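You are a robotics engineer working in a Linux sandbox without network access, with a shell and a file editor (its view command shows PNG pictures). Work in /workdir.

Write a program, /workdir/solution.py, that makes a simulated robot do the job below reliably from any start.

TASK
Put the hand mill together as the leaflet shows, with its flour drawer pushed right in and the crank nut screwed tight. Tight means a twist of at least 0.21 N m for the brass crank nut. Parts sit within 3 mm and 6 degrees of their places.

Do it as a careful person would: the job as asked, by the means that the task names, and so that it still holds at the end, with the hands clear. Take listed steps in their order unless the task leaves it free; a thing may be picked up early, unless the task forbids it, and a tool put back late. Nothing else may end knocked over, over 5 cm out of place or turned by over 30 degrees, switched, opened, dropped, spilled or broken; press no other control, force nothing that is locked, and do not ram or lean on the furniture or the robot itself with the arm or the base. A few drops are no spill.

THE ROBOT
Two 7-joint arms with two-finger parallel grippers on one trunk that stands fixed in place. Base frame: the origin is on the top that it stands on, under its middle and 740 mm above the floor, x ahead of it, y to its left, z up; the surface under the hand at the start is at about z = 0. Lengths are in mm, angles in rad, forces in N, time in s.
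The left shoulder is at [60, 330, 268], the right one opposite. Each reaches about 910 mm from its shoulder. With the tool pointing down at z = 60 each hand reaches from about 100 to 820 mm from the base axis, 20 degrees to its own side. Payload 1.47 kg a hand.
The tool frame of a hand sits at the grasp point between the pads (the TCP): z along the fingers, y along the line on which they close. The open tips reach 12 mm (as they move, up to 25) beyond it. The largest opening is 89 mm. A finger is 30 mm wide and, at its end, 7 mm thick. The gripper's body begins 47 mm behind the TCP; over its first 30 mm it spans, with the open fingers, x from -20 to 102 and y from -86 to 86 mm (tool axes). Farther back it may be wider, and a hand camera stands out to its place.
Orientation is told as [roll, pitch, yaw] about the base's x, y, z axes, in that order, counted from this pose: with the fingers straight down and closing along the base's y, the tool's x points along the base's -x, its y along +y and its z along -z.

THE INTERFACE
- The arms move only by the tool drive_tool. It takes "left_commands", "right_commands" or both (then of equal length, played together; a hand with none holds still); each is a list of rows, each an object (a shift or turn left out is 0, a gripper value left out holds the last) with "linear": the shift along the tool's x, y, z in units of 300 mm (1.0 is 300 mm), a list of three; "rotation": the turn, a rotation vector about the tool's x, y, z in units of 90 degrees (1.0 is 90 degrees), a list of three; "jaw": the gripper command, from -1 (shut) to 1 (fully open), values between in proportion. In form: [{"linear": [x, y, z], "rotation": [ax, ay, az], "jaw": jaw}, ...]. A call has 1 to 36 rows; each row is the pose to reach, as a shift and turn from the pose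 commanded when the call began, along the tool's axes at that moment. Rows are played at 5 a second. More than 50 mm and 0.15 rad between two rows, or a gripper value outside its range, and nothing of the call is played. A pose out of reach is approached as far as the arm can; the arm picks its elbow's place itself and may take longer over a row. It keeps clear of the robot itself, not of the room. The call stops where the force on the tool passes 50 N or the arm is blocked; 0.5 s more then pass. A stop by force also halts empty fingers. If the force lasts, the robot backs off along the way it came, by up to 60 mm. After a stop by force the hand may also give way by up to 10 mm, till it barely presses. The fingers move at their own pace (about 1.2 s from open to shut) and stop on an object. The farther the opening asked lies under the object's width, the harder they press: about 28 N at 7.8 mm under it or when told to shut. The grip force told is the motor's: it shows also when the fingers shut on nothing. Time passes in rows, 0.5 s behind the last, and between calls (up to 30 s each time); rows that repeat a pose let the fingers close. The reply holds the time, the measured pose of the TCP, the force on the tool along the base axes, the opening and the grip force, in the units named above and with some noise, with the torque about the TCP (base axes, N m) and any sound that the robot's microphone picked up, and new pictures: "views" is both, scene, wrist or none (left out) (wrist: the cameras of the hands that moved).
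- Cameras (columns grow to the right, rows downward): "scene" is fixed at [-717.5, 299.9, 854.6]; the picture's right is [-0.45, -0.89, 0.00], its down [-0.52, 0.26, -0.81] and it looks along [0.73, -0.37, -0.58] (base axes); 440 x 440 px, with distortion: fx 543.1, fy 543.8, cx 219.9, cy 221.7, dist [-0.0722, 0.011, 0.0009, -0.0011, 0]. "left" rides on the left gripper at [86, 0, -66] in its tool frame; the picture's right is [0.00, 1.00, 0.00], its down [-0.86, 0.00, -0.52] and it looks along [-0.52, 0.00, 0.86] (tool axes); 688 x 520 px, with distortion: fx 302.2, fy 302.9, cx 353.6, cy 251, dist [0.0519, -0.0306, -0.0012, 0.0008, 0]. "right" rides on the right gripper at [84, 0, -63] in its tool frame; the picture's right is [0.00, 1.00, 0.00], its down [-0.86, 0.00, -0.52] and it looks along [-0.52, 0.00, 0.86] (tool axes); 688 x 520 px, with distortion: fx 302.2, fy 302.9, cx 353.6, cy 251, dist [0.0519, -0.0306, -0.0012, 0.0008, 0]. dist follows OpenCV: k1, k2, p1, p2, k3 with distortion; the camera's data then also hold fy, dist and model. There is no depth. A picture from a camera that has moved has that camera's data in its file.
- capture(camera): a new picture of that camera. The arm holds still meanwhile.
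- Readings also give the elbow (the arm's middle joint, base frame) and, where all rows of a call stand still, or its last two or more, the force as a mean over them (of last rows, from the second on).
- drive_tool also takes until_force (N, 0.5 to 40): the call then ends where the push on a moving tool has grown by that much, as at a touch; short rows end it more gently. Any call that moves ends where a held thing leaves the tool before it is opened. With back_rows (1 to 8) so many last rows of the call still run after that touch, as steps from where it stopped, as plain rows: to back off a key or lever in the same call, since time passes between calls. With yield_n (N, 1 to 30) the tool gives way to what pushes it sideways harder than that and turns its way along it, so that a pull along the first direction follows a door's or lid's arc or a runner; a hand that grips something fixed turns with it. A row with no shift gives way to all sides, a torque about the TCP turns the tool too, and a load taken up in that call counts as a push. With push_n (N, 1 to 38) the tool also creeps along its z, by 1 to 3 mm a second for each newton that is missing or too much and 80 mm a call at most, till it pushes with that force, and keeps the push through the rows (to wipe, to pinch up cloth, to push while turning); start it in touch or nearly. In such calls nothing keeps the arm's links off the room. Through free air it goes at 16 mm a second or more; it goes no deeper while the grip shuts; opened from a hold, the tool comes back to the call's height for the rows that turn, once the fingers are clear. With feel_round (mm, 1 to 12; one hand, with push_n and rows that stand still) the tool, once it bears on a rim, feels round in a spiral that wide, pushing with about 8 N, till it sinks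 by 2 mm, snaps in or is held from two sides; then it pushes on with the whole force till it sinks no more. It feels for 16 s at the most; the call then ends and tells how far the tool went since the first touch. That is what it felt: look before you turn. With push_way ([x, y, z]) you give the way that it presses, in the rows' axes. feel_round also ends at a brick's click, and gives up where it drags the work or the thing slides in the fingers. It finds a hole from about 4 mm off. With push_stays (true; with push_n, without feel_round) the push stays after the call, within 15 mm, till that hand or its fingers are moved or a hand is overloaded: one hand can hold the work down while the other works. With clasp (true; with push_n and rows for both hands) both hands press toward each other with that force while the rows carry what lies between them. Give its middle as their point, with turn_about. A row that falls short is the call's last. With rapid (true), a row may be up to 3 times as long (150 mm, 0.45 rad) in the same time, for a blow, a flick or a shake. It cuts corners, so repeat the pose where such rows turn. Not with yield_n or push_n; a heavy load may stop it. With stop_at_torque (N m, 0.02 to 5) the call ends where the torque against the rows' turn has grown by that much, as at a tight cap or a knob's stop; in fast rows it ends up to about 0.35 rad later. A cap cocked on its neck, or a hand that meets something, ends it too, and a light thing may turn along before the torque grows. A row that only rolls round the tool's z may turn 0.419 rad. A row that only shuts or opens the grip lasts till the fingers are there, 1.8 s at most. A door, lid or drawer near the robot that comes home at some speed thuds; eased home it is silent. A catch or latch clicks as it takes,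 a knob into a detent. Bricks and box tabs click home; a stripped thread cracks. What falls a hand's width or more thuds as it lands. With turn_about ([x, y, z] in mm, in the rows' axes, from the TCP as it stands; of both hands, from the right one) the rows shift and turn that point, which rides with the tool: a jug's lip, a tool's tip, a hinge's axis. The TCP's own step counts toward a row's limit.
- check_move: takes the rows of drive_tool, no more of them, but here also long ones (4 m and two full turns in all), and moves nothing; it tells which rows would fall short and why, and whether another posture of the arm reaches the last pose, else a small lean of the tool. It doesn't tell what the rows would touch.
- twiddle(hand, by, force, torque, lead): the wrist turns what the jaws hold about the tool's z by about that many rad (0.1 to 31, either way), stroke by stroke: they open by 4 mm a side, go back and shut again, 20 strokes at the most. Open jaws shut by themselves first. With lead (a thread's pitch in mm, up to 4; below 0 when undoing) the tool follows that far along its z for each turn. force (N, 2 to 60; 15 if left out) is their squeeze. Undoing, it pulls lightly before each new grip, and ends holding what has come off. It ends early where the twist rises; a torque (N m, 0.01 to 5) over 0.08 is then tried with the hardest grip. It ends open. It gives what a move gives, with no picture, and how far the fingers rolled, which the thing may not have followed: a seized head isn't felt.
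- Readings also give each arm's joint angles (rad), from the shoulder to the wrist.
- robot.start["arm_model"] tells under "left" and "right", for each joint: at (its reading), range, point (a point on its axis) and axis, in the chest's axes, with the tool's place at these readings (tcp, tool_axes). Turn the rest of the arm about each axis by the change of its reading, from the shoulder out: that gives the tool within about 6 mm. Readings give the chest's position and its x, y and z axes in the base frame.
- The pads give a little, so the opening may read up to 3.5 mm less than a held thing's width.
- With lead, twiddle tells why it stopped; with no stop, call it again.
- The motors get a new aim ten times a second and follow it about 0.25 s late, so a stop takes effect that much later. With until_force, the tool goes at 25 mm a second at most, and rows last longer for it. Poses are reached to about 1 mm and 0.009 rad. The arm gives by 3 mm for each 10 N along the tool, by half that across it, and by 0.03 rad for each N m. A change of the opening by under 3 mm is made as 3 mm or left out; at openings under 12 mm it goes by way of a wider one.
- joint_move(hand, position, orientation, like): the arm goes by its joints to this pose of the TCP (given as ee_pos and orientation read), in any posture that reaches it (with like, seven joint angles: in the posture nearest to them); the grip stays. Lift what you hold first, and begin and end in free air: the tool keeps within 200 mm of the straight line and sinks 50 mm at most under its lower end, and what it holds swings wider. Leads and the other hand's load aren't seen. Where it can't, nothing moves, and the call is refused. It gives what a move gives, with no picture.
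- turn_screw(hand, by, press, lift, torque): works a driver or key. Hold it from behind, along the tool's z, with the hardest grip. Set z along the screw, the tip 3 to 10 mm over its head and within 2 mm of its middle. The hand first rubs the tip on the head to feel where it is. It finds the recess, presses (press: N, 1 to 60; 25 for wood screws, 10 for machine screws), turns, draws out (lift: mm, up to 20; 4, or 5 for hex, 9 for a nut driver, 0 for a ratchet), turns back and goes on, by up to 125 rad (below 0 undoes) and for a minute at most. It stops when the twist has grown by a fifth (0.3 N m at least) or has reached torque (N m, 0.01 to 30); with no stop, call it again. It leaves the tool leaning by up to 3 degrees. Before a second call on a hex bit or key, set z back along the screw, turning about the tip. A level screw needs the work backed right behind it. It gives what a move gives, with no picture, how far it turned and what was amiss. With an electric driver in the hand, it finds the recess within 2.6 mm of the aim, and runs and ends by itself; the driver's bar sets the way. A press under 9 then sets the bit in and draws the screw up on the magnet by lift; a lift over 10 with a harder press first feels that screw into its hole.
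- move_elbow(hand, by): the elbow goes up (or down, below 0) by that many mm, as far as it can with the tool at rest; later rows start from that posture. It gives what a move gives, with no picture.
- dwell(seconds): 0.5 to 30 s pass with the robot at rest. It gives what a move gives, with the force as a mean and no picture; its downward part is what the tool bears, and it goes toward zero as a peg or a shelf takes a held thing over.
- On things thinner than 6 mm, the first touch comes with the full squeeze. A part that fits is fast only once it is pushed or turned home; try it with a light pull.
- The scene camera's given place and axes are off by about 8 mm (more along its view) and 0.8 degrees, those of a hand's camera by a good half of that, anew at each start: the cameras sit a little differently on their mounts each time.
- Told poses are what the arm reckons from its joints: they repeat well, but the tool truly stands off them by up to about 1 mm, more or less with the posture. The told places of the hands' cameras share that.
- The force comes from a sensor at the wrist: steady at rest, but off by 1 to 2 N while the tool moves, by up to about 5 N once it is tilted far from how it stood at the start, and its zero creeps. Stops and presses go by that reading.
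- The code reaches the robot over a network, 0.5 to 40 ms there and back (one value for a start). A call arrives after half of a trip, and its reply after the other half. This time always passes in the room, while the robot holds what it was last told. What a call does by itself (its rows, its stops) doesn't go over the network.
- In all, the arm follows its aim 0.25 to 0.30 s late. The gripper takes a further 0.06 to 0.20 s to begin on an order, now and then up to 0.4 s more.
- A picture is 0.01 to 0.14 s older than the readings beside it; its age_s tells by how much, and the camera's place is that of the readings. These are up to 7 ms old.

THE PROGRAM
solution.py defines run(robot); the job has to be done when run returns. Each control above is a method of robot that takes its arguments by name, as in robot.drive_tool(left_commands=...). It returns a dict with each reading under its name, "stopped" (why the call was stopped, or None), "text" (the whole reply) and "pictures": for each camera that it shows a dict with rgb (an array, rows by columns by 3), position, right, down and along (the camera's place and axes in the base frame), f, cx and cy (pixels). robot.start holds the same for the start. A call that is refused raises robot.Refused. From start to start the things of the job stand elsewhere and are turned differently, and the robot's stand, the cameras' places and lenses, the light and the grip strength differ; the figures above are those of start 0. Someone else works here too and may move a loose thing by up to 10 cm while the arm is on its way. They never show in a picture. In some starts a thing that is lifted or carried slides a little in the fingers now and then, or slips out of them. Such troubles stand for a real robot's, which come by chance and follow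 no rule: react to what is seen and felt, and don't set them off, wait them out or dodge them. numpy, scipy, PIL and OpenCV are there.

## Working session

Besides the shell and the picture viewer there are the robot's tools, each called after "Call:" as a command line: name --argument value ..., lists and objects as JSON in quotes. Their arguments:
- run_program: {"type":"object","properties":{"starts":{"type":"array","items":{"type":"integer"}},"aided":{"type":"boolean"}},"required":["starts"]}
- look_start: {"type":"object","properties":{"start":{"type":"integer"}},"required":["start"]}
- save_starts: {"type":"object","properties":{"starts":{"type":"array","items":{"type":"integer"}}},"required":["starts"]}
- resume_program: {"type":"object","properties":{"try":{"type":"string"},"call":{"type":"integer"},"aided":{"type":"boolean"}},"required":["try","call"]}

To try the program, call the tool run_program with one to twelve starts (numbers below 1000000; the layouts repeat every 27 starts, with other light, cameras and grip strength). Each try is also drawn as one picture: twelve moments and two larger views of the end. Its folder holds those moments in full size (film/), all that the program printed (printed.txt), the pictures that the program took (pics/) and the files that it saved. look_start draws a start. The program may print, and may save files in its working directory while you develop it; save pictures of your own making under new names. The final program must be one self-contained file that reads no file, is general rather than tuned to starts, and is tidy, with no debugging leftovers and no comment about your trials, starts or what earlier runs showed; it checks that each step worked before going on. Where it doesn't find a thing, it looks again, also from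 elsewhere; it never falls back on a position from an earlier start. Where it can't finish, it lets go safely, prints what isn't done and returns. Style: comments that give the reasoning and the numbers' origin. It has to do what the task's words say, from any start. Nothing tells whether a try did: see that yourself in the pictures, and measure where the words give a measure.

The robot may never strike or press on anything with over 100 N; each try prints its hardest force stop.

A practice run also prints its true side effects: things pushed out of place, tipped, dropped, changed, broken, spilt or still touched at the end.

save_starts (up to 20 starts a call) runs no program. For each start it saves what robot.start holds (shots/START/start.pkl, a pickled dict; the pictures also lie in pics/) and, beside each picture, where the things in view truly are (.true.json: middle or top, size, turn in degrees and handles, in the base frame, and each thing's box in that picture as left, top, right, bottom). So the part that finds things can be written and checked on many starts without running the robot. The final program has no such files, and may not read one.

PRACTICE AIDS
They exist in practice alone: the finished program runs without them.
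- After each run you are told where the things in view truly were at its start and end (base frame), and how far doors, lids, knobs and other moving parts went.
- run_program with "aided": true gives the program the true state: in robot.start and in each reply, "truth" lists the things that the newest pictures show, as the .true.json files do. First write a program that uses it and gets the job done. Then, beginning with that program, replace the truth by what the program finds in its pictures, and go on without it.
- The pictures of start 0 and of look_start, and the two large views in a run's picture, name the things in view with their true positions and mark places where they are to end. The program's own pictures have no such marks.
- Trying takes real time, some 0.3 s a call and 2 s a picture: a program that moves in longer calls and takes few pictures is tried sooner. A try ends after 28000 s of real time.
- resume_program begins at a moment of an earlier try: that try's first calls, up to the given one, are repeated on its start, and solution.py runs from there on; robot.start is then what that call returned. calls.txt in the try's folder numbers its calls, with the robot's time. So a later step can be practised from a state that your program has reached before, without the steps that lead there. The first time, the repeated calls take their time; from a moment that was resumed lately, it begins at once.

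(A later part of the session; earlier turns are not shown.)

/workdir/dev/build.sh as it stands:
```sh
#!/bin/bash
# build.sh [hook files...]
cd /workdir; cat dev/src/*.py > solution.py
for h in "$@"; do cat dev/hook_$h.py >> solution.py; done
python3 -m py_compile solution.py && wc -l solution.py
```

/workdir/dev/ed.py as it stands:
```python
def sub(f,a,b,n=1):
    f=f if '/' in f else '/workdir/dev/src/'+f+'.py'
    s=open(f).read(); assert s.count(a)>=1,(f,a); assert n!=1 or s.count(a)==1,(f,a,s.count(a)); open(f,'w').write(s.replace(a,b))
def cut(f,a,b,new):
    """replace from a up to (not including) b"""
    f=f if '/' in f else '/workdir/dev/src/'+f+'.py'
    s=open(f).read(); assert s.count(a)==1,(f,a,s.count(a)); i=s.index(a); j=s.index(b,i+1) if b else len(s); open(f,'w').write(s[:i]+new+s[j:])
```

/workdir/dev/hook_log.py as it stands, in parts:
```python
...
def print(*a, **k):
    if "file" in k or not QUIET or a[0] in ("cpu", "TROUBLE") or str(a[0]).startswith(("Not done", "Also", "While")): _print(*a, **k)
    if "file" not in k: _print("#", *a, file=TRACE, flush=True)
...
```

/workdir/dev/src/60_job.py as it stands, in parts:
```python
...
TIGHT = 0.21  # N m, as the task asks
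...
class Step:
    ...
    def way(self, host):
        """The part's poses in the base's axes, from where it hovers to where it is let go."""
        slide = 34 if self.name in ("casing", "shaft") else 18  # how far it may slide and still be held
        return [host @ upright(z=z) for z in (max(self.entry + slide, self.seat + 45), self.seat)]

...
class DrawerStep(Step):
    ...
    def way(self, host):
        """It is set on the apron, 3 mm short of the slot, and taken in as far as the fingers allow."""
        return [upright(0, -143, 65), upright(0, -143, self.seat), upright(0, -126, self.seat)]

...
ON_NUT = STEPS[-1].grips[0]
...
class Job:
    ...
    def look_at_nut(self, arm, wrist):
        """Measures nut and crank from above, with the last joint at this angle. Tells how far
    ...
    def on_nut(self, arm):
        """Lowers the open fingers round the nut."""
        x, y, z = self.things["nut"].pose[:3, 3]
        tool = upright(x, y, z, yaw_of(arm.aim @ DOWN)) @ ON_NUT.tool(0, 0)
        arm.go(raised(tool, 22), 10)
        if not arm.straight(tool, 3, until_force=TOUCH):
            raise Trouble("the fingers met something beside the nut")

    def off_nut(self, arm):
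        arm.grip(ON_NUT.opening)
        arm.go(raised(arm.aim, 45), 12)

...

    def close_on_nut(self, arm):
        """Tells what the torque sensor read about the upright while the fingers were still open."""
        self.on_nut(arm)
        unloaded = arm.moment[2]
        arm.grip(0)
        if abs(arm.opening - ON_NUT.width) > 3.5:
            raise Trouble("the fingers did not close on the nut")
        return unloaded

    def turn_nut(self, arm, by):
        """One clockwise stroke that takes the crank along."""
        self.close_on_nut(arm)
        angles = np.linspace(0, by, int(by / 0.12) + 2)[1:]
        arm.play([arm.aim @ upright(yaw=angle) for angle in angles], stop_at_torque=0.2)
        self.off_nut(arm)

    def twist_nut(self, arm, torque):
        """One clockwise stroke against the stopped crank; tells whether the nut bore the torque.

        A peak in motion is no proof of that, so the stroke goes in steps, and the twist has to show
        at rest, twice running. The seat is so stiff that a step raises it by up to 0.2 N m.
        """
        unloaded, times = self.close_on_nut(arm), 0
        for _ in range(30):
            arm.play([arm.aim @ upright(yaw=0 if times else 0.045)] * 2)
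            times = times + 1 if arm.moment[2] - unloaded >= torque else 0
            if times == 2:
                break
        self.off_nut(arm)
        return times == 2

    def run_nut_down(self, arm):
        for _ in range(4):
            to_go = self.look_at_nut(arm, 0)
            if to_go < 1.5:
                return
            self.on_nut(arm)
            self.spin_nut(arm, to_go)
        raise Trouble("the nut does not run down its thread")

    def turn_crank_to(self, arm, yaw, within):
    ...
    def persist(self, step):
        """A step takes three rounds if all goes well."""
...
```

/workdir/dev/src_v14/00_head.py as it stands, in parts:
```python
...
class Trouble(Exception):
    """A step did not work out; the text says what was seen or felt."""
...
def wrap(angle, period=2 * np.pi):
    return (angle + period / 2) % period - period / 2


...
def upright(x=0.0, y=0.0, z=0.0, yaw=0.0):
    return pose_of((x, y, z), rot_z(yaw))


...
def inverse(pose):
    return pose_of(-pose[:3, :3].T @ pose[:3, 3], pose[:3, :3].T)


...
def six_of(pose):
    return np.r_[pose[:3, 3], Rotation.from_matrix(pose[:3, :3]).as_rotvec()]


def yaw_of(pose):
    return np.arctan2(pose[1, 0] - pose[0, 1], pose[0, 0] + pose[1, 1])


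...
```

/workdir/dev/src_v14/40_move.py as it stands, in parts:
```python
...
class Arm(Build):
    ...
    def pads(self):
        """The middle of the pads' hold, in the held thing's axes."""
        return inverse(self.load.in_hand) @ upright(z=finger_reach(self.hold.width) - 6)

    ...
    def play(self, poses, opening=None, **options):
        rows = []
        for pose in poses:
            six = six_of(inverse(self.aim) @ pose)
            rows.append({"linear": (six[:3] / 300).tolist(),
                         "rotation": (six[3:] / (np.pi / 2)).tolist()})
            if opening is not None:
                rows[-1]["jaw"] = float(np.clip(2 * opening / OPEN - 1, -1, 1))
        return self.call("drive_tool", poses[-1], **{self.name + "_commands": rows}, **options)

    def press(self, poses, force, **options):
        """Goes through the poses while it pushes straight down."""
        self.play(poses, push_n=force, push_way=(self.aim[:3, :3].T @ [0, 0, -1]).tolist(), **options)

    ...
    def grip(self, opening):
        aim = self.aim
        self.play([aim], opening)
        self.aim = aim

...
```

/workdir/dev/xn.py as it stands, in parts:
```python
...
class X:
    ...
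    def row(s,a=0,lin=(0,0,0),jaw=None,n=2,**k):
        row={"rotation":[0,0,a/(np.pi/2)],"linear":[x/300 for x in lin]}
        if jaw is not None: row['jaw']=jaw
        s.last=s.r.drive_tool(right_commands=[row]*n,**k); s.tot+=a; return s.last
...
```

```bash
cd /workdir; sed -n 720,860p dev/src/60_job.py; grep -n "ON_NUT =\|TIGHT =\|PITCH =" -B2 -A2 dev/src/*.py; cat dev/hook_log.py dev/hook_undo.py
```

```text
        """Looks for a part over its seat, and straight under where it was last known to be."""
        step, last, options = self.left[0], thing.pose, [(0, None)]
        # The shaft stands only in a hole. Its top alone is too small a mark, so its sides count too.
        thing.fallen, least, play = (True, FOUND, 1) if thing is self.shaft else (False, 0.6, 3)
        seat = self.way_in(step)[-1]
        perches = [(seat, min(last[2, 3], step.entry))] if thing.name == step.name and apart(seat, last) < 200 else []
        perches.append((self.things["holder"].pose @ IN_HOLDER, 0) if thing is self.shaft else (raised(last, -10), last[2, 3]))
        for perch, highest in perches:
            for z in np.arange(perch[2, 3], max(highest, perch[2, 3]) + 10, 10):
                thing.pose = upright(*perch[:2, 3], z, yaw_of(last))
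                searches = [moves(play + 1, play + 1, 6, step=2)] + [moves(yaw=0.8)] * bool(thing.symmetry)
                share = z > 5 and self.room.measure(views, thing, searches, [play, play] + PERCHED[2:], least=least)
                options.append((share, thing.pose))
        share, pose = max(options, key=first)
        thing.pose, thing.fallen = pose if share else last, False
        if share and thing is self.shaft and pose[2, 3] < 50:
            thing.pose = self.things["holder"].pose @ IN_HOLDER
        return share and not thing.on_table

    def recover(self, lost):
        """Backs off, and finds out anew where the lost things are, and all that is near the hand."""
        room, arm = self.room, self.room.last_arm
        mill_moved = self.mill in lost
        near_mill = [thing for thing in room.standing() if thing in lost and not thing.on_table and self.from_axis(thing) < 150]
        if not arm.load and arm.hold:
            arm.grip(max(arm.opening, arm.hold.release))
        arm.rise(150)
        views = room.look_round(arm)
        aloft = [thing for thing in room.standing() if not (thing.on_table or thing.fallen)]
        # What rests on the mill or in the holder goes where that goes.
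        hosts = {thing: self.host_of(thing) for thing in aloft if thing not in lost}
        places = {thing: inverse(host.pose) @ thing.pose for thing, host in hosts.items()}
        missing = [thing for thing in room.standing(aloft) if thing in lost]
        missing += [thing for thing in room.standing(aloft + missing)
                    if apart(thing.pose, arm.tool) < 400 and room.sightings(views, thing) and not room.check(views, thing)]
        all_views = room.find(missing, views, [thing.pose[:2, 3] for thing in missing[:2]])
        for thing in aloft:
            if thing in hosts:
                thing.pose = hosts[thing].pose @ places[thing]
            elif not self.find_perched(thing, all_views):
                thing.fallen = True
                room.find([thing], views, [thing.pose[:2, 3]])
        lost.clear()
        self.top_in_doubt |= any(thing.fallen or thing.on_table for thing in near_mill)
        for arm in room.arms:
            if arm.load and (arm.load.fallen or arm.load is not self.shaft) and not mill_moved:
                # Another grasp may do better.
                self.put_down(arm, self.spots_for(arm.load))

    def give_up(self, trouble):
        print(f"Not done: {', '.join(step.name for step in self.left)} ({trouble}).")
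        for arm in self.room.arms:
            try:
                if arm.load:
                    self.put_down(arm, self.spots_for(arm.load))
                arm.rise(150)
            except Trouble as further:
                print(f"Also, {further}.")

    # --- The whole ---------------------------------------------------------------------------

    def fetch(self, step):
        """Gets the step's part into a hand, or does something else that is needed for that."""
        thing = self.things[step.name]
        for arm in self.room.arms:
            if arm.load:
                self.put_down(arm, self.spots_for(arm.load))
        if self.top_in_doubt and not any(self.is_in_the_way(self.things[each.name]) for each in self.left):
            self.check_top()
        plan = self.plan(step)
        move = (not plan or plan.cost > 2 * EASY) and self.prepare(step, plan)
        if move:
            moved, plan, spot = move
            if self.pick(moved, plan):
                self.put_down(plan.arm, [spot] + self.spots_for(moved))
        elif plan:
            self.pick(thing, plan)
        else:
            if thing.fallen:
                self.drag_clear(thing)
            raise Trouble(f"no hand can get at the {step.name}", thing if thing.fallen else None)

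    def is_in_the_way(self, thing):
        return thing.held or (self.room.place_of(thing)[2] > 40 and self.from_axis(thing) < 90)

    def advance(self):
        """Does what comes next. A part that is not yet due, but lies on the mill, is put aside first."""
        step = next((each for each in self.left[1:] if self.is_in_the_way(self.things[each.name])), self.left[0])
        thing, due = self.things[step.name], step is self.left[0]
        arm = self.room.holder_of(thing)
        if arm and due and not self.top_in_doubt and arm.hold in step.grips and tilt_of(thing.in_hand) < 0.85:
            thing.fallen = False
            (self.fit_drawer if step.name == "drawer" else self.fit_part)(arm, step)
        elif arm and thing.fallen and not can_stand_up(thing, arm.hold, inverse(thing.in_hand)):
            self.hand_over(arm, step)
        elif arm:
            self.put_down(arm, self.spots_for(thing))
        elif not (due and step.is_on(inverse(self.mill.pose) @ thing.pose)):
            self.fetch(step)
        else:
            if step.name == "drawer":
                self.push_drawer(thing)
            elif step.name == "nut":
                self.finish_nut()
            if step.name not in ("crank", "nut"):
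                self.take_in(thing)
            self.left.remove(step)

    def persist(self, step):
        """A step takes three rounds if all goes well."""
        troubles, lost = [], []
        self.planner.failed.clear()
        self.mill_missed_at.clear()
        for _ in range(60):
            try:
                if lost:
                    self.recover(lost)
                self.advance()
            except Trouble as trouble:
                print(f"While fitting the {step.name}: {trouble}.")
                troubles.append(str(trouble))
                lost.append(trouble.lost)
                if troubles.count(str(trouble)) > 4:
                    raise
            if step not in self.left:
                return
        raise Trouble(f"there was no getting on with the {step.name}")

    def run(self):
        try:
            self.room.survey()
            for step in STEPS:
                self.persist(step)
        except Exception as trouble:  # Whatever ends the job, no part may be left in a hand.
            self.give_up(trouble)
        for arm in self.room.arms:
            arm.try_travel(arm.home)


def run(robot):
    Job(robot).run()
dev/src/60_job.py-8-SEATED = 3.0  # a part that catches on a rim stays 7 mm high at least
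dev/src/60_job.py-9-PUSHING = 12.0  # the fingers' opening as they push the drawer: they then straddle its knob's top
dev/src/60_job.py:10:TIGHT = 0.21  # N m, as the task asks
dev/src/60_job.py:11:PITCH = 1.25  # of the nut's thread
dev/src/60_job.py-12-NUT_DOWN = 239.5  # the height of its foot on the crank's hub
dev/src/60_job.py-13-# Between the pads a part may slide and nod, but hardly move across them or turn otherwise.
--
dev/src/60_job.py-64-    Step("crank", [Grip(25, 40, 1.5, 0.2, turns=ENDS)], "shaft", 228, 254, 4, 11),
dev/src/60_job.py-65-    Step("nut", [Grip(29.5, 44, 3, 0.0)], "shaft", 247, 254)]
dev/src/60_job.py:66:ON_NUT = STEPS[-1].grips[0]
dev/src/60_job.py-67-
dev/src/60_job.py-68-# Further grips, good enough for moving a part on the table.


# ======================= dev hooks (not in the final program) =======================
import pickle as _pickle, sys as _sys, time as _time, traceback as _tb
np.set_printoptions(suppress=True, precision=2, linewidth=160)
LOG = []
TRUTH = {}
class _Robot:
    def __init__(self, robot):
        self._r = robot; self.start = robot.start; self.Refused = robot.Refused; self.n = 0; self.pics = 0
        self._note(robot.start)
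    def _note(self, reply):
        for t in reply.get("truth") or []: TRUTH[t["name"]] = t
    def __getattr__(self, name):
        def f(**k):
            self.n += 1
            try:
                r = getattr(self._r, name)(**k)
            except self.Refused as e:
                print(f"  [{self.n}] {name} REFUSED {e}"); raise
            self._note(r)
            self.last = r
            return r
        return f
TRACE = open("trace.txt", "w")
_call = Arm.call
def _call2(self, control, aim, **k):
    try:
        return _call(self, control, aim, **k)
    finally:
        r = self.robot.last
        opts = {a: b for a, b in k.items() if not a.endswith("commands") and a not in ("hand", "position", "orientation", "like")}
        rows = k.get(self.name + "_commands", [])
        off = six_of(inverse(aim) @ self.tool)
        known = ("text", "truth", "pictures", "arm_model", "t", "stopped")
        extra = {a: b for a, b in r.items() if not a.startswith(("left_", "right_", "chest", "stopped ", "left joints", "right joints")) and a not in known}
        stop = (r.get("stopped") or "").replace("the force on the tool changed by as much as was asked; the commanded pose now lies on the row's line, as far along as the tool got", "touch")
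        fr = _sys._getframe(1); chain = []
        while fr and len(chain) < 4 and fr.f_code.co_name != "run":
            chain.append(fr.f_code.co_name); fr = fr.f_back
        print(self.robot.n, f"t={r.get('t')}", self.name[0], "<".join(chain), len(rows), opts or "", "aim", aim[:3, 3].round(1), "off", off[:3].round(1), (off[3:] * 1000).round(), "F", self.force, "M", self.moment, "w", self.opening, stop, extra or "", file=TRACE, flush=True)
        if "push_n" in k or control == "twiddle": print("   TEXT", " | ".join(l for l in r["text"].splitlines() if not l.startswith(("left_", "right_", "chest", "truth")))[:900], file=TRACE, flush=True)
Arm.call = _call2
_print = print
def print(*a, **k):
    if "file" in k or not QUIET or a[0] in ("cpu", "TROUBLE") or str(a[0]).startswith(("Not done", "Also", "While")): _print(*a, **k)
    if "file" not in k: _print("#", *a, file=TRACE, flush=True)
QUIET = True
_look = Arm.look
def _look2(self):
    r = self.robot.capture(camera=self.name); pic = r["pictures"][self.name]
    self.robot.pics += 1
    fr = _sys._getframe(1)
    LOG.append(dict(call=self.robot.n, arm=self.name, where=fr.f_code.co_name, line=fr.f_lineno, pic={k: v for k, v in pic.items() if k != "rgb"}, png=cv2.imencode(".png", np.asarray(pic["rgb"], np.uint8))[1] if SAVE_PICS else None,
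                    truth=r.get("truth"), all_truth=dict(TRUTH), q={a.name: a.q for a in self.room.arms}, opening={a.name: a.opening for a in self.room.arms}, tool=self.tool, camera=self.camera,
                    mount=self.mount.copy(), poses={n: t.pose for n, t in self.room.things.items()}, load=self.load and (self.load.name, self.load.in_hand)))
    return self.view_of(pic)
Arm.look = _look2
SAVE_PICS = False
_measure = Room.measure
def _measure2(self, views, thing, *a, **k):
    before = thing.pose, thing.in_hand
    share = _measure(self, views, thing, *a, **k)
    who = _sys._getframe(1).f_code.co_name
    if who not in ("locate", "find_perched", "locate_fallen"):
        d = six_of(thing.in_hand @ inverse(before[1]) if thing.held else inverse(before[0]) @ thing.pose)
        print("  m", who, thing.name, round(float(share), 2), d[:3].round(1), d[3:].round(2))
    return share
Room.measure = _measure2
def _truth_err(thing):
    t = [t for t in TRUTH.values() if TRUE_NAMES.get(t["name"], ("",))[0] == thing.name]
    if not t or thing.pose is None: return None
    c = carried(thing.pose, -np.array(TRUE_NAMES[t[0]["name"]][1], float))
    return f"""err {(c - t[0]["centre"]).round()} tilt {round(np.degrees(np.arccos(np.clip(thing.pose[2, 2], -1, 1))))}/{t[0]["tilt"]}"""
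_find = Room.find
def _find2(self, things, *a, **k):
    try: return _find(self, things, *a, **k)
    finally:
        for th in things: print("  found", th.name, None if th.pose is None else th.pose[:3, 3].round(), _truth_err(th))
Room.find = _find2
_recover = Job.recover
def _recover2(self, lost):
    were = set(lost) - {None}
    try: return _recover(self, lost)
    finally:
        for th in were: print("TROUBLE", "-> ", th.name, None if th.pose is None else th.pose[:3, 3].round(), _truth_err(th), "call", self.room.robot.n)
Job.recover = _recover2
TRUE_NAMES={'hand mill base':('base',(0,20,-49)),'flour drawer':('drawer',(0,-20,-20)),'grey bed stone':('bed stone',(0,0,-12)),'beige runner stone':('runner stone',(0,0,-20)),
 'stone casing':('casing',(0,0,-33)),'mill cover':('cover',(0,0,-13.5)),'blue hopper':('hopper',(0,0,-30)),'drive shaft':('shaft',(0,0,-72)),'mill crank':('crank',(-4.5,0,-23)),
 'brass crank nut':('nut',(0,0,-8.5)),'mill leaflet':('leaflet',(0,0,-132.5)),'shaft holder':('holder',(0,0,-20))}
def true_poses(truth):
    out={}
    for t in truth:
        if t['name'] in TRUE_NAMES:
            n,o=TRUE_NAMES[t['name']]
            p=upright(*t['centre'],np.radians(t['yaw']))@upright(*o)
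            if abs(p[2,3])<1.1: p[2,3]=0
            out[n]=p
    return out
_run = run
def run(robot):
    t = _time.process_time()
    rb = _Robot(robot)
    try:
        _run(rb)
    except BaseException:
        _tb.print_exc(file=TRACE); _print(_tb.format_exc().splitlines()[-1])
    finally:
        _pickle.dump(LOG, open("log.pkl", "wb"))
        print("cpu", round(_time.process_time() - t), "calls", rb.n, "pics", rb.pics, "MB", __import__("resource").getrusage(0).ru_maxrss // 1000)
_give_up = Job.give_up
def _give_up2(self, trouble):
    _tb.print_exc(file=TRACE)
    if not isinstance(trouble, Trouble): _print(_tb.format_exc()[-700:])
    _give_up(self, trouble)
Job.give_up = _give_up2
def _spy(name):
    f = getattr(Job, name)
    def g(self, *a, **k):
        r = f(self, *a, **k); print("  spy", name, getattr(a[-1], "name", ""), np.round(r, 1) if isinstance(r, float) else ""); return r
    setattr(Job, name, g)
for _n in ("lower", "look_at_nut"): _spy(_n)
_tighten = Job.tighten
def _tighten2(self, arm, stop):
    self.the_stop = arm, stop
    _tighten(self, arm, stop)
Job.tighten = _tighten2
_finish = Job.finish_nut
def _finish2(self):
    _finish(self)
    arm, stop = self.the_stop; helper = self.room.other(arm); _, posture, way, bearing = stop
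    self.turn_crank_to(arm, bearing - 0.7, 0.15)
    helper.grip(0); helper.travel(posture); helper.go(way[1], 8)
    facing = arm.q[6] + yaw_of(arm.tool @ DOWN) - bearing + 0.4
    self.look_at_nut(arm, wrap(facing - 0.5, np.pi) + 0.5)
    m0 = self.close_on_nut(arm); out = []
    for _ in range(50):
        a = arm.aim @ upright(yaw=-0.018); arm.play([a]); arm.aim = a; out.append(int(round(100 * float(m0 - arm.moment[2]))))
        if max(out) > 28 and out[-1] < 15: break
    print("TROUBLE", "undo", *out)
    self.off_nut(arm); helper.go(way[0], 12); helper.travel(helper.home)
Job.finish_nut = _finish2
```

```bash
cd /workdir/dev; cp -r src src_v15; cat > e.py <<'EOF'
from ed import *
cut('60_job','    def close_on_nut(self, arm):','    def run_nut_down(self, arm):','''    def close_on_nut(self, arm):
        """Tells what the torque sensor read about the upright while the fingers were still open."""
        unloaded = arm.moment[2]
        arm.grip(0)
        if abs(arm.opening - ON_NUT.width) > 3.5:
            raise Trouble("the fingers did not close on the nut")
        return unloaded

    def turn_nut(self, arm, by):
        """One clockwise stroke that takes the crank along."""
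        self.on_nut(arm)
        self.close_on_nut(arm)
        arm.roll(by, 0.12, stop_at_torque=0.2)
        self.off_nut(arm)

    def wrench_nut(self, arm):
        """Short quick strokes against the stopped crank.

        On its seat the nut catches on the crank every 45 degrees, which feels like tight. The pads
        carry it over such a catch only at speed, and only if they meet its twelve flats well, so
        each stroke begins at another angle. In longer strokes the nut would walk out of the pads.
        """
        self.on_nut(arm)
        at = 0
        for begin in 0.2 * np.arange(8) % (np.pi / 6) - 0.4:
            arm.roll(begin - at, FASTEST_ROLL)
            self.close_on_nut(arm)
            arm.roll(2 * FASTEST_ROLL, FASTEST_ROLL)
            arm.grip(ON_NUT.opening)
            at = begin + 2 * FASTEST_ROLL
        self.off_nut(arm)

    def twist_nut(self, arm, torque):
        """One slow clockwise stroke against the stopped crank; tells whether the nut bore the torque.

        A peak in motion is no proof of that, so the stroke goes in steps, and the twist has to show
        at rest, twice running. The seat is so stiff that a step raises it by up to 0.2 N m.
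        """
        self.on_nut(arm)
        unloaded, times = self.close_on_nut(arm), 0
        for _ in range(30):
            arm.play([arm.aim @ upright(yaw=0 if times else 0.045)] * 2)
            self.twist = arm.moment[2] - unloaded
            times = times + 1 if self.twist >= torque else 0
            if times == 2:
                break
        self.off_nut(arm)
        return times == 2

''')
cut('60_job','''            helper.go(way[1], 8)
''','''        finally:
            helper.go(way[0], 12)''','''            helper.go(way[1], 8)
            # The stop pushes the crank sideways; the pads take that best when they face that way.
            facing = wrap(arm.q[6] + yaw_of(arm.tool @ DOWN) - bearing + 0.1, np.pi) - 0.5
            self.look_at_nut(arm, facing)
            self.twist_nut(arm, TIGHT)
            self.look_at_nut(arm, facing)
            self.wrench_nut(arm)
            # The pads slip at about 0.4 N m; for a weak grip the margin is cut to the sensor's error.
            for torque in TIGHT + np.array([0.1, 0.1, 0.1, 0.04, 0.04]):
                self.look_at_nut(arm, facing)
                if self.twist_nut(arm, torque):
                    return
            raise Trouble("the nut is down, but could not be tightened")
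''')
sub('40_move','''    def press(self, poses, force, **options):''','''    def roll(self, by, step, **options):
        """Turns about the tool's z, by at most step a row."""
        angles = np.linspace(0, by, int(abs(by) / step + 0.999) + 1)[1:]
        self.play([self.aim @ upright(yaw=angle) for angle in angles], **options)

    def press(self, poses, force, **options):''')
sub('40_move','''            six = six_of(inverse(self.aim) @ pose)
''','''            six = six_of(inverse(self.aim) @ pose).round(6)
''')
sub('60_job','''PITCH = 1.25  # of the nut's thread
''','''PITCH = 1.25  # of the nut's thread
FASTEST_ROLL = 0.41  # a row may roll the tool by 0.419 at most
''')
sub('60_job','''                self.persist(step)
        except''','''                self.persist(step)
            print(f"Done: all parts are in place, and the nut bore a twist of {self.twist:.2f} N m.")
        except''')
EOF
cat ed.py; python3 e.py; sed -n 68,135p src/60_job.py; diff src_v15/60_job.py src/60_job.py; cat t_x.py t_x2.py
```

```text
def sub(f,a,b,n=1):
    f=f if '/' in f else '/workdir/dev/src/'+f+'.py'
    s=open(f).read(); assert s.count(a)>=1,(f,a); assert n!=1 or s.count(a)==1,(f,a,s.count(a)); open(f,'w').write(s.replace(a,b))
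def cut(f,a,b,new):
    """replace from a up to (not including) b"""
    f=f if '/' in f else '/workdir/dev/src/'+f+'.py'
    s=open(f).read(); assert s.count(a)==1,(f,a,s.count(a)); i=s.index(a); j=s.index(b,i+1) if b else len(s); open(f,'w').write(s[:i]+new+s[j:])

# Further grips, good enough for moving a part on the table.
SPARE_GRIPS = {
    "drawer": [Grip(4, 26, 10, 0.4, (x, 36), SIDES) for x in (26, -26)] + [Grip(4, 26, 10, 0.4, (0, 68), ENDS)],
    "cover": [Grip(84, OPEN, 2, 0.6)],
    "crank": [Grip(22, 40, 16, 0.6, (70, 0)), Grip(35, 50, 1.5, 0.6, (-55, 0), ENDS)],
    "nut": [Grip(29.5, 44, 2, 0.6)]}
# And those that leave room for another hand's fingers.
SPARING_GRIPS = {"drawer": [Grip(56, 70, 8, 0.4, (0, 55), SIDES)],
                 "bed stone": [Grip(58, 74, 15, 0.2)], "runner stone": [Grip(58, 74, 13, 0.2)],
                 "casing": [Grip(84, OPEN, 48, 0.2)], "nut": [Grip(29.5, 44, tips, 0.0) for tips in (8, 12.5)]}
SHAFT_BY_FOOT = Grip(14.2, 34, -49, 0.2, frame=DOWN)


def pushing(turn, lean):
    """The tool's pose, in the drawer's axes, with the fingers' edges on its front. lean: toward the
    mill. The front is 8 mm thick and 39 mm high; the knob reaches up to 29 mm."""
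    lean *= 1 if turn == SIDES[0] else -1
    tool = Grip(PUSHING, PUSHING, 31, lean).tool(turn, lean)
    edges = carried(tool, np.array(list(product((FINGER_HALF_WIDTH, -FINGER_HALF_WIDTH), [0], finger_reach(PUSHING) - np.arange(40)))))
    return upright(y=-edges[edges[:, 2] < 39, 1].max() - 8) @ tool


def turning(posture):
    """The postures of an arm whose hand turns all round."""
    postures = np.tile(posture, (13, 1))
    postures[:, 6] = np.linspace(-3, 3, 13)
    return postures


def turns_on_table(thing):
    return equal_turns(1 if thing.symmetry == 1 else TURNS)


class Job:
    def __init__(self, robot):
        self.room = Room(robot)
        self.planner = Planner(self.room)
        self.things = self.room.things
        self.mill = self.things["base"]  # it takes in each part that is home
        self.shaft = self.things["shaft"]
        self.fitted = {"base": np.eye(4)}  # the poses of those parts' tops, in the base's axes
        self.left = list(STEPS)
        self.mill_missed_at = []  # during the present step
        self.top_in_doubt = False  # whether the part that was fitted last may have come off
        self.near_misses = 0  # how often the drawer has stopped close to its place
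        self.over_nut = None  # the posture from which the nut is worked

    # --- Planning ----------------------------------------------------------------------------

    def way_in(self, step):
        """The host tells where the mill's axis lies for a part, and how its square is turned."""
        top = self.fitted[step.host]
        return [self.mill.pose @ pose for pose in step.way(upright(*top[:2, 3], 0, yaw_of(top)))]

    def plan(self, step):
        thing = self.things[step.name]
        suits = self.can_screw if step.name == "nut" else None
        plan = self.planner.carry(thing, step.grips, self.way_in(step), step.turns, suits)
        if thing.fallen and not (plan and plan.cost < 2 * EASY):
            return self.righting(step).plan() or plan
        return plan

    def righting(self, step):
        grips = dict.fromkeys(self.room.arms, step.grips + SPARING_GRIPS.get(step.name, []) + SPARE_GRIPS.get(step.name, []))
        if step.name == "shaft":
            # It goes straight on to the mill, so the arm that is farther off only holds it for the other.
            grips[max(grips, key=lambda arm: np.linalg.norm(arm.shoulder - self.mill.pose[:3, 3]))] = [SHAFT_BY_FOOT]
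11a12
> FASTEST_ROLL = 0.41  # a row may roll the tool by 0.419 at most
584d584
<         self.on_nut(arm)
592a593
>         self.on_nut(arm)
594,595c595,612
<         angles = np.linspace(0, by, int(by / 0.12) + 2)[1:]
<         arm.play([arm.aim @ upright(yaw=angle) for angle in angles], stop_at_torque=0.2)
---
>         arm.roll(by, 0.12, stop_at_torque=0.2)
>         self.off_nut(arm)
> 
>     def wrench_nut(self, arm):
>         """Short quick strokes against the stopped crank.
> 
>         On its seat the nut catches on the crank every 45 degrees, which feels like tight. The pads
>         carry it over such a catch only at speed, and only if they meet its twelve flats well, so
>         each stroke begins at another angle. In longer strokes the nut would walk out of the pads.
>         """
>         self.on_nut(arm)
>         at = 0
>         for begin in 0.2 * np.arange(8) % (np.pi / 6) - 0.4:
>             arm.roll(begin - at, FASTEST_ROLL)
>             self.close_on_nut(arm)
>             arm.roll(2 * FASTEST_ROLL, FASTEST_ROLL)
>             arm.grip(ON_NUT.opening)
>             at = begin + 2 * FASTEST_ROLL
599c616
<         """One clockwise stroke against the stopped crank; tells whether the nut bore the torque.
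---
>         """One slow clockwise stroke against the stopped crank; tells whether the nut bore the torque.
603a621
>         self.on_nut(arm)
607c625,626
<             times = times + 1 if arm.moment[2] - unloaded >= torque else 0
---
>             self.twist = arm.moment[2] - unloaded
>             times = times + 1 if self.twist >= torque else 0
642a662,667
>             # The stop pushes the crank sideways; the pads take that best when they face that way.
>             facing = wrap(arm.q[6] + yaw_of(arm.tool @ DOWN) - bearing + 0.1, np.pi) - 0.5
>             self.look_at_nut(arm, facing)
>             self.twist_nut(arm, TIGHT)
>             self.look_at_nut(arm, facing)
>             self.wrench_nut(arm)
645,647c670
<                 # The stop pushes the crank sideways; the pads take that best when they face that way.
<                 facing = arm.q[6] + yaw_of(arm.tool @ DOWN) - bearing - 0.4
<                 self.look_at_nut(arm, wrap(facing + 0.5, np.pi) - 0.5)
---
>                 self.look_at_nut(arm, facing)
852a876
>             print(f"Done: all parts are in place, and the nut bore a twist of {self.twist:.2f} N m.")
from hlib import *
import sys
for s in sys.argv[2:]:
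    L=load(f'{sys.argv[1]}:{s}'); out=[]
    for e in L:
        if e['where']=='look_at_nut':
            t={x['name']:x for x in e['truth']}
            c,n=t.get('mill crank',{}).get('yaw'),t.get('brass crank nut',{}).get('yaw')
            out.append(f"{e['call']}:{c:.0f}/{(n-c)%360:.0f}" if c is not None and n is not None else '?')
    print(s,*out)
from hlib import *
import sys
for run,s in [('046',140),('046',141),('046',142),('046',143)]+[('050',k) for k in range(144,150)]:
    L=load(f'{run}:{s}')
    i=[k for k,e in enumerate(L) if e['where']=='look_at_nut'][0]
    def g(e,n): 
        t=e['all_truth'].get(n); return t and t['yaw']
    e0=L[i-1]; 
    print(s,e0['where'],e0['call'],'nut',g(e0,'brass crank nut'),e0['all_truth']['brass crank nut']['centre'][2],'shaft',g(e0,'drive shaft'),'crank',g(e0,'mill crank'),'rel0',(g(e0,'brass crank nut')-g(e0,'mill crank'))%360, '| after twiddle', (g(L[i],'brass crank nut')-g(L[i],'mill crank'))%360, 'sh-cr',(g(L[i],'drive shaft')-g(L[i],'mill crank'))%360, L[i]['all_truth']['brass crank nut']['foot_top_z'],L[i]['all_truth']['drive shaft']['foot_top_z'], L[i]['all_truth']['drive shaft']['size'])
```

```bash
cd /workdir/dev; cat > e.py <<'EOF'
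from ed import *
sub('40_move','int(abs(by) / step + 0.999) + 1)','int(np.ceil(abs(by) / step)) + 1)')
sub('60_job','''        self.over_nut = None  # the posture from which the nut is worked
''','''        self.over_nut = None  # the posture from which the nut is worked
        self.twist = 0.0  # what the nut bore last
''')
EOF
python3 e.py; python3 -c "print((2*0.41)/0.41)"; ./build.sh log; awk 'length>120' ../solution.py | wc -l
```

```text
2.0
3114 solution.py
45
```

Call:
run_program --starts '[150,151]' --aided true

```text
start 150: the program ran to its end; ended at 325 s after 103 calls; force stops 0; side effects: none; picture: runs/058_start150/film.png
truly, at the start (base frame, mm): hand mill base middle [291.0, -272.0, 49.0], turned -62.0 degrees; flour drawer middle [213.0, -102.0, 20.0], turned -49.0 degrees; grey bed stone middle [528.0, -288.0, 12.0], turned -152.0 degrees; beige runner stone middle [433.0, -410.0, 20.0], turned -40.0 degrees; stone casing middle [360.0, 35.0, 33.0], turned -100.0 degrees; mill cover middle [141.0, -37.0, 14.0], turned 141.0 degrees; blue hopper middle [589.0, -187.0, 30.0], turned -166.0 degrees; drive shaft middle [693.0, -387.0, 80.0], turned -56.0 degrees; mill crank middle [241.0, 139.0, 23.0], turned -85.0 degrees; brass crank nut middle [511.0, -381.0, 9.0], turned -14.0 degrees; mill leaflet middle [625.0, 39.0, 133.0], turned -45.0 degrees
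truly, at the end (base frame, mm): hand mill base middle [291.0, -272.0, 49.0], turned -62.0 degrees; flour drawer middle [237.0, -301.0, 35.0], turned -62.0 degrees; grey bed stone middle [528.0, -288.0, 12.0], turned -152.0 degrees; beige runner stone middle [433.0, -410.0, 20.0], turned -40.0 degrees; stone casing middle [360.0, 35.0, 33.0], turned -100.0 degrees; mill cover middle [141.0, -37.0, 14.0], turned 141.0 degrees; blue hopper middle [589.0, -187.0, 30.0], turned -166.0 degrees; drive shaft middle [693.0, -387.0, 80.0], turned -56.0 degrees; mill crank middle [241.0, 139.0, 23.0], turned -85.0 degrees; brass crank nut middle [511.0, -381.0, 9.0], turned -14.0 degrees
While fitting the drawer: the drawer is not right in.
TROUBLE ->  drawer [ 216. -313.   18.] err [-1. -1.  0.] tilt 6/0 call 59
While fitting the drawer: no hand can get at the drawer.
While fitting the drawer: no hand can get at the drawer.
While fitting the drawer: no hand can get at the drawer.
While fitting the drawer: no hand can get at the drawer.
While fitting the drawer: no hand can get at the drawer.
Not done: drawer, bed stone, runner stone, casing, cover, hopper, shaft, crank, nut (no hand can get at the drawer).
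cpu 192 calls 103 pics 31 MB 464

start 151: the program ran to its end; ended at 804 s after 427 calls; force stops 0; side effects: none; picture: runs/058_start151/film.png
truly, at the start (base frame, mm): hand mill base middle [216.0, -122.0, 49.0], turned -162.0 degrees; flour drawer middle [247.0, 192.0, 20.0], turned 10.0 degrees; grey bed stone middle [384.0, -185.0, 12.0], turned 127.0 degrees; beige runner stone middle [373.0, -314.0, 20.0], turned -5.0 degrees; stone casing middle [457.0, 184.0, 33.0], turned -87.0 degrees; mill cover middle [449.0, 409.0, 14.0], turned 18.0 degrees; blue hopper middle [432.0, -42.0, 30.0], turned -58.0 degrees; drive shaft middle [483.0, -352.0, 80.0], turned -76.0 degrees; mill crank middle [601.0, 356.0, 23.0], turned 5.0 degrees; brass crank nut middle [508.0, -244.0, 9.0], turned 22.0 degrees; mill leaflet middle [652.0, 30.0, 133.0], turned -92.0 degrees; shaft holder middle [483.0, -352.0, 20.0], turned -76.0 degrees
truly, at the end (base frame, mm): hand mill base middle [216.0, -122.0, 49.0], turned -162.0 degrees; flour drawer middle [206.0, -94.0, 35.0], turned -162.0 degrees; beige runner stone middle [222.0, -142.0, 106.0], turned 22.0 degrees; stone casing middle [221.0, -141.0, 95.0], turned 21.0 degrees; mill cover middle [221.0, -142.0, 135.0], turned 36.0 degrees; blue hopper middle [222.0, -142.0, 164.0], turned -86.0 degrees; drive shaft middle [222.0, -142.0, 182.0], turned -162.0 degrees; mill crank middle [218.0, -144.0, 251.0], turned -160.0 degrees
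cpu 47 calls 427 pics 65 MB 390
```

```bash
cd /workdir; sed -n 1,200p runs/058_start150/trace.txt | cut -c1-210 | grep -n "" | sed -n 25,130p
```

```text
25:22 t=59.1 r leg<leg<<genexpr><try_travel 0  aim [ 301.8 -229.5  305.7] off [ 0.1 -0.1 -0.1] [-0.  0. -1.] F [-0.1 -0.5  0.5] M [ 0.06 -0.03 -0.01] w 70.0  
26:23 t=62.3 r leg<leg<<genexpr><try_travel 0  aim [217.6 -96.3 110. ] off [-0.5 -0.2  0. ] [ 2. -1.  3.] F [-0.1 -0.2  0.2] M [ 0.03 -0.02 -0.02] w 70.0  
27:#   m check drawer 1.0 [ 1.  -0.4  0.2] [-0. -0. -0.]
28:25 t=63.2 r play<straight<go<close_on 1  aim [217.9 -97.3 110. ] off [0.5 0.1 0.1] [ 2. -2.  2.] F [ 0.  -0.4  0.1] M [ 0.05  0.   -0.02] w 70.0  
29:26 t=67.8 r play<straight<close_on<pick 20 {'until_force': 5.0} aim [217.9 -97.3  33.7] off [-0.   0.5  0.3] [2. 0. 2.] F [-0.1 -0.1  0.2] M [ 0.01 -0.02 -0.01] w 70.0  
30:27 t=69.7 r play<grip<close_on<pick 1  aim [217.9 -97.3  33.7] off [-0.1  0.5  0.1] [ 2. -2.  2.] F [-0.2 -0.3  0.3] M [ 0.03 -0.02 -0.02] w 55.9  
31:28 t=72.3 r play<straight<go<pick 10  aim [217.9 -97.3 110. ] off [-0.2 -0.   0.3] [ 2.  3. -0.] F [-0.3 -0.2 -0.6] M [ 0.02 -0.02 -0.01] w 55.9  
32:#   m measure_held drawer 0.89 [ 0.2 -0.1 -0.3] [-0.    0.    0.01]
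33:30 t=74.3 r leg<leg<leg<<genexpr> 0  aim [ 262.2 -118.9  153.2] off [-0.  -0.4 -0.2] [-3.  0. -1.] F [ 0.2 -0.2 -0.1] M [ 0.01  0.03 -0.02] w 55.9  
34:31 t=75.6 r leg<leg<leg<<genexpr> 0  aim [ 299.5 -154.8  195. ] off [0.1 0.1 0.2] [2. 3. 0.] F [ 0.5 -0.2 -0.1] M [ 0.02  0.07 -0.01] w 55.9  
35:32 t=76.8 r leg<leg<leg<<genexpr> 0  aim [ 325.5 -200.5  232.3] off [-0.1 -0.2 -0.3] [-3. -1. -0.] F [ 0.4 -0.2  0.1] M [0.01 0.09 0.01] w 55.9  
36:33 t=78.1 r leg<leg<leg<<genexpr> 0  aim [ 338.9 -250.8  262.8] off [0.2 0.6 0.1] [-6. -3. -1.] F [ 0.1 -0.5 -0.1] M [0.07 0.04 0.03] w 55.9  
37:34 t=80.3 r leg<<genexpr><try_travel<bring 0  aim [ 291.9 -246.5  225.4] off [ 0.3  0.2 -0.2] [-3. -0.  2.] F [ 0.5 -0.1  0. ] M [0.02 0.1  0.01] w 55.9  
38:35 t=81.9 r leg<leg<<genexpr><try_travel 0  aim [ 260.9 -295.4  177.9] off [-0.   0.4  0.5] [-0. -3. -2.] F [ 0.2 -0.1 -0.3] M [ 0.01  0.03 -0.01] w 55.9  
39:36 t=83.6 r leg<leg<<genexpr><try_travel 0  aim [ 205.9 -316.7  128.3] off [0.3 0.1 0.3] [ 3.  2. -1.] F [-0.2  0.  -0.5] M [ 0.   -0.02 -0.01] w 55.9  
40:37 t=84.5 r leg<<genexpr><try_travel<bring 0  aim [ 205.9 -316.7   98.3] off [-0.  -0.3  0.5] [-0.  0. -2.] F [ 0.2  0.  -0.3] M [ 0.    0.03 -0.01] w 55.9  
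41:#   m measure_held drawer 0.74 [-0.2 -0.   0.1] [-0. -0. -0.]
42:#   m check base 1.0 [ 0.5  0.7 -0.4] [ 0. -0. -0.]
43:39 t=85.4 r play<straight<go<fit_drawer 1  aim [ 206.5 -316.6   98. ] off [-0.1  0.   0.1] [-1. -1. -7.] F [ 0.1 -0.2 -0.4] M [ 0.02  0.02 -0.02] w 55.9  
44:40 t=87.2 r play<straight<go<fit_drawer 6  aim [ 206.5 -316.6   54. ] off [-0.2  0.4 -0.1] [-1. -1. -7.] F [ 0.   0.2 -0.1] M [-0.03  0.   -0.01] w 55.9  
45:41 t=89.8 r play<straight<fit_drawer<advance 12 {'until_force': 3} aim [ 206.5 -316.6   45. ] off [ 0.9  0.  -2.7] [-1. -3. -7.] F [-0.5  0.   0.7] M [ 0.02 -0.05 -0.01] w 55.9 stopped in row 10 (right hand): t
46:42 t=90.5 r play<straight<go<fit_drawer 1  aim [ 206.5 -316.6   48.6] off [ 0.1 -0.1 -0.2] [3. 8. 5.] F [ 0.2  0.3 -0.3] M [-0.03  0.02 -0.02] w 55.9  
47:43 t=94.1 r play<straight<fit_drawer<advance 15 {'until_force': 5.0} aim [ 221.5 -308.6   48.6] off [ 0.5 -0.2  0.3] [3. 8. 5.] F [-0.2 -0.1 -0.2] M [ 0.   -0.04 -0.02] w 55.9  
48:44 t=95.3 r play<grip<let_go<fit_drawer 1  aim [ 221.5 -308.6   48.6] off [ 0.6 -0.2  0.4] [3. 6. 5.] F [-0.2 -0.3 -0.1] M [ 0.04 -0.01 -0.02] w 64.8  
49:45 t=96.9 r play<straight<go<let_go 5  aim [ 221.5 -308.6  108.6] off [0.5 0.2 0.1] [3. 6. 5.] F [ 0.  -0.3 -0.2] M [ 0.02  0.02 -0.02] w 64.8  
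50:46 t=98.9 r play<grip<go_to_push<push_drawer 1  aim [ 221.5 -308.6  108.6] off [ 0.4  0.2 -0.3] [3. 6. 5.] F [-0.4 -0.2  0.4] M [ 0.04 -0.06 -0.02] w 12.4  
51:47 t=102.1 r leg<<genexpr><try_travel<go_to_push 0  aim [ 333.2 -382.4  330.4] off [ 0.3 -0.2 -0.3] [-0. -1.  1.] F [ 0.5 -0.1  0.6] M [0.03 0.11 0.01] w 12.4  
52:48 t=105.1 r leg<<genexpr><try_travel<go_to_push 0  aim [ 238.2 -459.4  100.3] off [0.1 0.3 0.6] [ 2. -4.  0.] F [0.  0.2 0.4] M [-0.03 -0.01  0.  ] w 12.4  
53:49 t=106.9 r leg<<genexpr><try_travel<go_to_push 0  aim [ 184.  -328.8  128.6] off [ 0.1  0.  -0.2] [ 1. -3.  2.] F [-0.2  0.   0. ] M [-0.01  0.   -0.01] w 12.4  
54:#   m check base 0.0 [0. 0. 0.] [0. 0. 0.]
55:51 t=107.8 r play<straight<go<push_drawer 1  aim [ 184.  -328.8  128.6] off [ 0.1  0.1 -0.1] [ 1. -3.  2.] F [ 0.   0.  -0.1] M [-0.01  0.04 -0.03] w 12.4  
56:52 t=111.2 r play<straight<push_drawer<advance 14 {'until_force': 5.0} aim [ 184.  -328.8   73.6] off [-0.1  0.1  0.2] [ 1. -3.  2.] F [-0.4  0.1 -0.1] M [-0.03  0.    0.01] w 12.4  
57:53 t=114.0 r play<straight<push_drawer<advance 19 {'until_force': 5.0} aim [ 222.7 -308.1   74.3] off [19.6 -0.2  8.9] [  2. 178.   1.] F [-0.4 -0.2 -0.3] M [ 0.01 -0.01 -0.01] w 12.4 stopped in row 12 (right h
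58:54 t=114.8 r play<straight<go<push_drawer 1  aim [ 198.5 -321.2   73.7] off [ 0.1 -0.   0.2] [  0. -11.   0.] F [-0.1 -0.2  0.2] M [ 0.02 -0.01 -0.03] w 12.4  
59:55 t=116.0 r play<straight<go<push_drawer 3  aim [ 198.5 -321.2  128.7] off [ 0.8  0.5 -0.4] [  1. -13.  -1.] F [ 0.   0.  -0.2] M [-0.03  0.03 -0.02] w 12.4  
60:#   m check base 0.84 [0.4 0.  0.4] [-0.  0.  0.]
61:#   m push_drawer drawer 0.0 [0. 0. 0.] [0. 0. 0.]
62:# While fitting the drawer: the drawer is not right in.
63:57 t=117.7 r play<grip<recover<_recover2 1  aim [ 198.5 -321.2  128.7] off [ 0.6  0.4 -0.2] [  0. -11.   0.] F [-0.3 -0.1 -0.1] M [ 0.   -0.03 -0.01] w 64.8  
64:58 t=120.0 r play<rise<recover<_recover2 4 {'until_force': 15} aim [ 198.5 -321.2  173.7] off [0.9 0.7 0.1] [  1. -11.   0.] F [-0.2 -0.3  0. ] M [ 0.02 -0.01 -0.03] w 64.8  
65:#   m check base 0.99 [-0.1 -0.6  0.6] [ 0. -0.  0.]
66:#   m check cover 0.96 [ 0.7 -1.1 -0. ] [ 0. -0.  0.]
67:# TROUBLE ->  drawer [ 216. -313.   18.] err [-1. -1.  0.] tilt 6/0 call 59
68:# While fitting the drawer: no hand can get at the drawer.
69:60 t=150.7 r play<grip<recover<_recover2 1  aim [ 198.5 -321.2  173.7] off [0.9 0.6 0.2] [  0. -11.   0.] F [-0.2 -0.2  0. ] M [ 0.02  0.   -0.04] w 64.8  
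70:61 t=153.1 r play<rise<recover<_recover2 4 {'until_force': 15} aim [ 198.5 -321.2  218.7] off [0.9 0.3 0.7] [  0. -11.   0.] F [ 0.2  0.  -0.3] M [-0.01  0.05 -0.04] w 64.8  
71:#   m check base 0.99 [0.1 0.  0.2] [-0. -0. -0.]
72:#   m check runner stone 0.0 [0. 0. 0.] [0. 0. 0.]
73:#   m check cover 0.93 [ 0.  -0.1  0. ] [ 0. -0.  0.]
74:63 t=155.5 r leg<leg<<genexpr><try_travel 0  aim [ 276.5 -336.2  325. ] off [ 0.1  0.1 -0.4] [ 2. -1.  6.] F [ 0.  -0.4  0.2] M [ 0.06  0.   -0.02] w 64.8  
75:64 t=157.3 r leg<leg<<genexpr><try_travel 0  aim [ 420. -400.  335.] off [-0.4  0.6  0.2] [4. 0. 1.] F [ 0.   0.2 -0.1] M [-0.03  0.01 -0.01] w 64.8  
76:66 t=159.9 r leg<look_round<look_from<find 0  aim [ 420.5 -399.8  334.2] off [ 0.5 -0.2 -0. ] [3. 0. 3.] F [ 0.7 -0.7  0.4] M [0.1 0.1 0. ] w 64.8  
77:68 t=162.5 r leg<look_round<look_from<find 0  aim [ 420.8 -399.8  334.5] off [0.1 0.  0.4] [ 0.  2. -1.] F [ 0.4 -0.6  0.5] M [ 0.09  0.06 -0.01] w 64.8  
78:70 t=165.1 r leg<look_round<look_from<find 0  aim [ 421.1 -400.   333.9] off [-0.2  0.2  0. ] [-1.  0.  3.] F [ 0.5 -0.4  0.4] M [ 0.06  0.06 -0.01] w 64.8  
79:#   found runner stone [ 433. -409.    0.] err [-0.  1.  0.] tilt 0/0
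80:# While fitting the drawer: no hand can get at the drawer.
81:72 t=195.9 r play<grip<recover<_recover2 1  aim [ 421.1 -400.   333.9] off [-0.3  0.2  0. ] [-1.  0.  1.] F [ 0.4 -0.5  0.5] M [ 0.07  0.06 -0.01] w 64.8  
82:73 t=198.3 r play<rise<recover<_recover2 4 {'until_force': 15} aim [ 421.1 -400.   378.9] off [ 0.5  0.  -0.1] [-1.  0.  1.] F [ 0.4 -0.2  0.7] M [ 0.03  0.06 -0.01] w 64.8  
83:75 t=200.9 r leg<look_round<recover<_recover2 0  aim [ 420.9 -400.1  378.8] off [0.4 0.3 0.4] [-3. -2. -4.] F [ 0.5 -0.5  0.7] M [0.07 0.06 0.  ] w 64.8  
84:77 t=203.5 r leg<look_round<recover<_recover2 0  aim [ 420.9 -400.6  378.7] off [ 0.6 -0.5  0. ] [-1. -1. -0.] F [ 0.1 -0.5  0.1] M [ 0.07  0.   -0.01] w 64.8  
85:79 t=206.1 r leg<look_round<recover<_recover2 0  aim [ 421.6 -399.9  378.8] off [0.2 0.1 0.2] [ 3. -3.  2.] F [ 0.3 -0.3  0.3] M [0.04 0.03 0.01] w 64.8  
86:#   m check runner stone 0.98 [-0.1 -0.1 -0.6] [-0.  0.  0.]
87:#   m check nut 0.89 [ 0.3  1.2 -0.3] [ 0. -0.  0.]
88:# While fitting the drawer: no hand can get at the drawer.
89:81 t=236.9 r play<grip<recover<_recover2 1  aim [ 421.6 -399.9  378.8] off [0.3 0.2 0.2] [ 1. -3.  4.] F [ 0.7 -0.2  0.2] M [0.04 0.1  0.  ] w 64.8  
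90:82 t=239.2 r play<rise<recover<_recover2 4 {'until_force': 15} aim [ 421.6 -399.9  423.8] off [ 0.6 -0.3  0.4] [ 1. -3.  2.] F [ 0.1 -0.2  0.1] M [ 0.03  0.01 -0.01] w 64.8  
91:84 t=241.8 r leg<look_round<recover<_recover2 0  aim [ 421.1 -399.4  422.6] off [-0.  -0.3  0. ] [ 2. -1.  1.] F [ 0.2 -0.6  0.8] M [0.1  0.03 0.01] w 64.8  
92:86 t=244.4 r leg<look_round<recover<_recover2 0  aim [ 421.1 -399.7  422.6] off [-0.4  0.1 -0.3] [ 2. -3.  1.] F [ 0.1 -0.2  0.6] M [ 0.04 -0.01  0.  ] w 64.8  
93:88 t=247.0 r leg<look_round<recover<_recover2 0  aim [ 421.  -399.   422.5] off [-0.3  0.3 -0. ] [-2. -3. -0.] F [ 0.3 -0.3  0.5] M [0.04 0.03 0.01] w 64.8  
94:# While fitting the drawer: no hand can get at the drawer.
95:90 t=277.7 r play<grip<recover<_recover2 1  aim [ 421.  -399.   422.5] off [-0.4  0.3 -0. ] [-2. -3. -2.] F [ 0.5 -0.1  0.5] M [0.01 0.06 0.  ] w 64.8  
96:91 t=280.1 r play<rise<recover<_recover2 4 {'until_force': 15} aim [ 421.  -399.   467.5] off [-0.   0.3  0.5] [-2. -3. -2.] F [0.5 0.1 0.7] M [-0.03  0.07  0.  ] w 64.8  
97:93 t=282.7 r leg<look_round<recover<_recover2 0  aim [ 420.8 -399.2  466.8] off [ 0.5 -0.3  0.3] [-5.  2. -4.] F [ 0.3 -0.6  0.9] M [0.08 0.02 0.  ] w 64.8  
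98:95 t=285.3 r leg<look_round<recover<_recover2 0  aim [ 421.4 -399.6  466.2] off [0.2 0.4 0.1] [1. 1. 2.] F [ 0.5 -0.8  0.1] M [0.11 0.06 0.  ] w 64.8  
99:97 t=287.9 r leg<look_round<recover<_recover2 0  aim [ 422.1 -399.9  466. ] off [-0.5  0.3 -0.3] [-1. -0.  2.] F [ 0.1 -0.4  0.6] M [0.05 0.   0.  ] w 64.8  
100:# While fitting the drawer: no hand can get at the drawer.
101:Traceback (most recent call last):
102:  File "solution.py", line 2983, in run
103:    self.persist(step)
104:    ~~~~~~~~~~~~^^^^^^
105:  File "solution.py", line 2968, in persist
106:    self.advance()
107:    ~~~~~~~~~~~~^^
108:  File "solution.py", line 2949, in advance
109:    self.fetch(step)
110:    ~~~~~~~~~~^^^^^^
111:  File "solution.py", line 2931, in fetch
112:    raise Trouble(f"no hand can get at the {step.name}", thing if thing.fallen else None)
113:<run_path>.Trouble: no hand can get at the drawer
114:# Not done: drawer, bed stone, runner stone, casing, cover, hopper, shaft, crank, nut (no hand can get at the drawer).
115:99 t=317.7 r play<rise<give_up<_give_up2 4 {'until_force': 15} aim [ 422.1 -399.9  511. ] off [-0.2 -0.1 -0. ] [-1. -2.  4.] F [ 0.  -0.1  0.5] M [ 0.01 -0.01  0.  ] w 64.8  
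116:100 t=320.1 l play<rise<give_up<_give_up2 4 {'until_force': 15} aim [-126.2  552.1  380. ] off [-0.1  0.2 -0.7] [-2. -3.  2.] F [ 0.7  0.2 -0.4] M [-0.04  0.1   0.02] w 88.8  
117:101 t=322.4 r leg<leg<<genexpr><try_travel 0  aim [ 171.5 -646.6  433.6] off [0.2 0.  0.3] [ 2. -4.  0.] F [ 0.  -0.3  0.5] M [ 0.04 -0.01  0.01] w 64.8  
118:102 t=324.5 r leg<leg<<genexpr><try_travel 0  aim [-126.2 -552.3  335. ] off [-0.1  0.6  0.5] [-0.  2.  4.] F [ 0.1 -0.4  0.5] M [0.05 0.   0.01] w 64.8  
119:103 t=325.4 l leg<<genexpr><try_travel 0  aim [-126.2  552.1  335. ] off [0.1 0.3 0.4] [-2. -5.  2.] F [ 0.5  0.2 -0.3] M [-0.02  0.07  0.  ] w 88.8  
120:# cpu 192 calls 103 pics 31 MB 464
```

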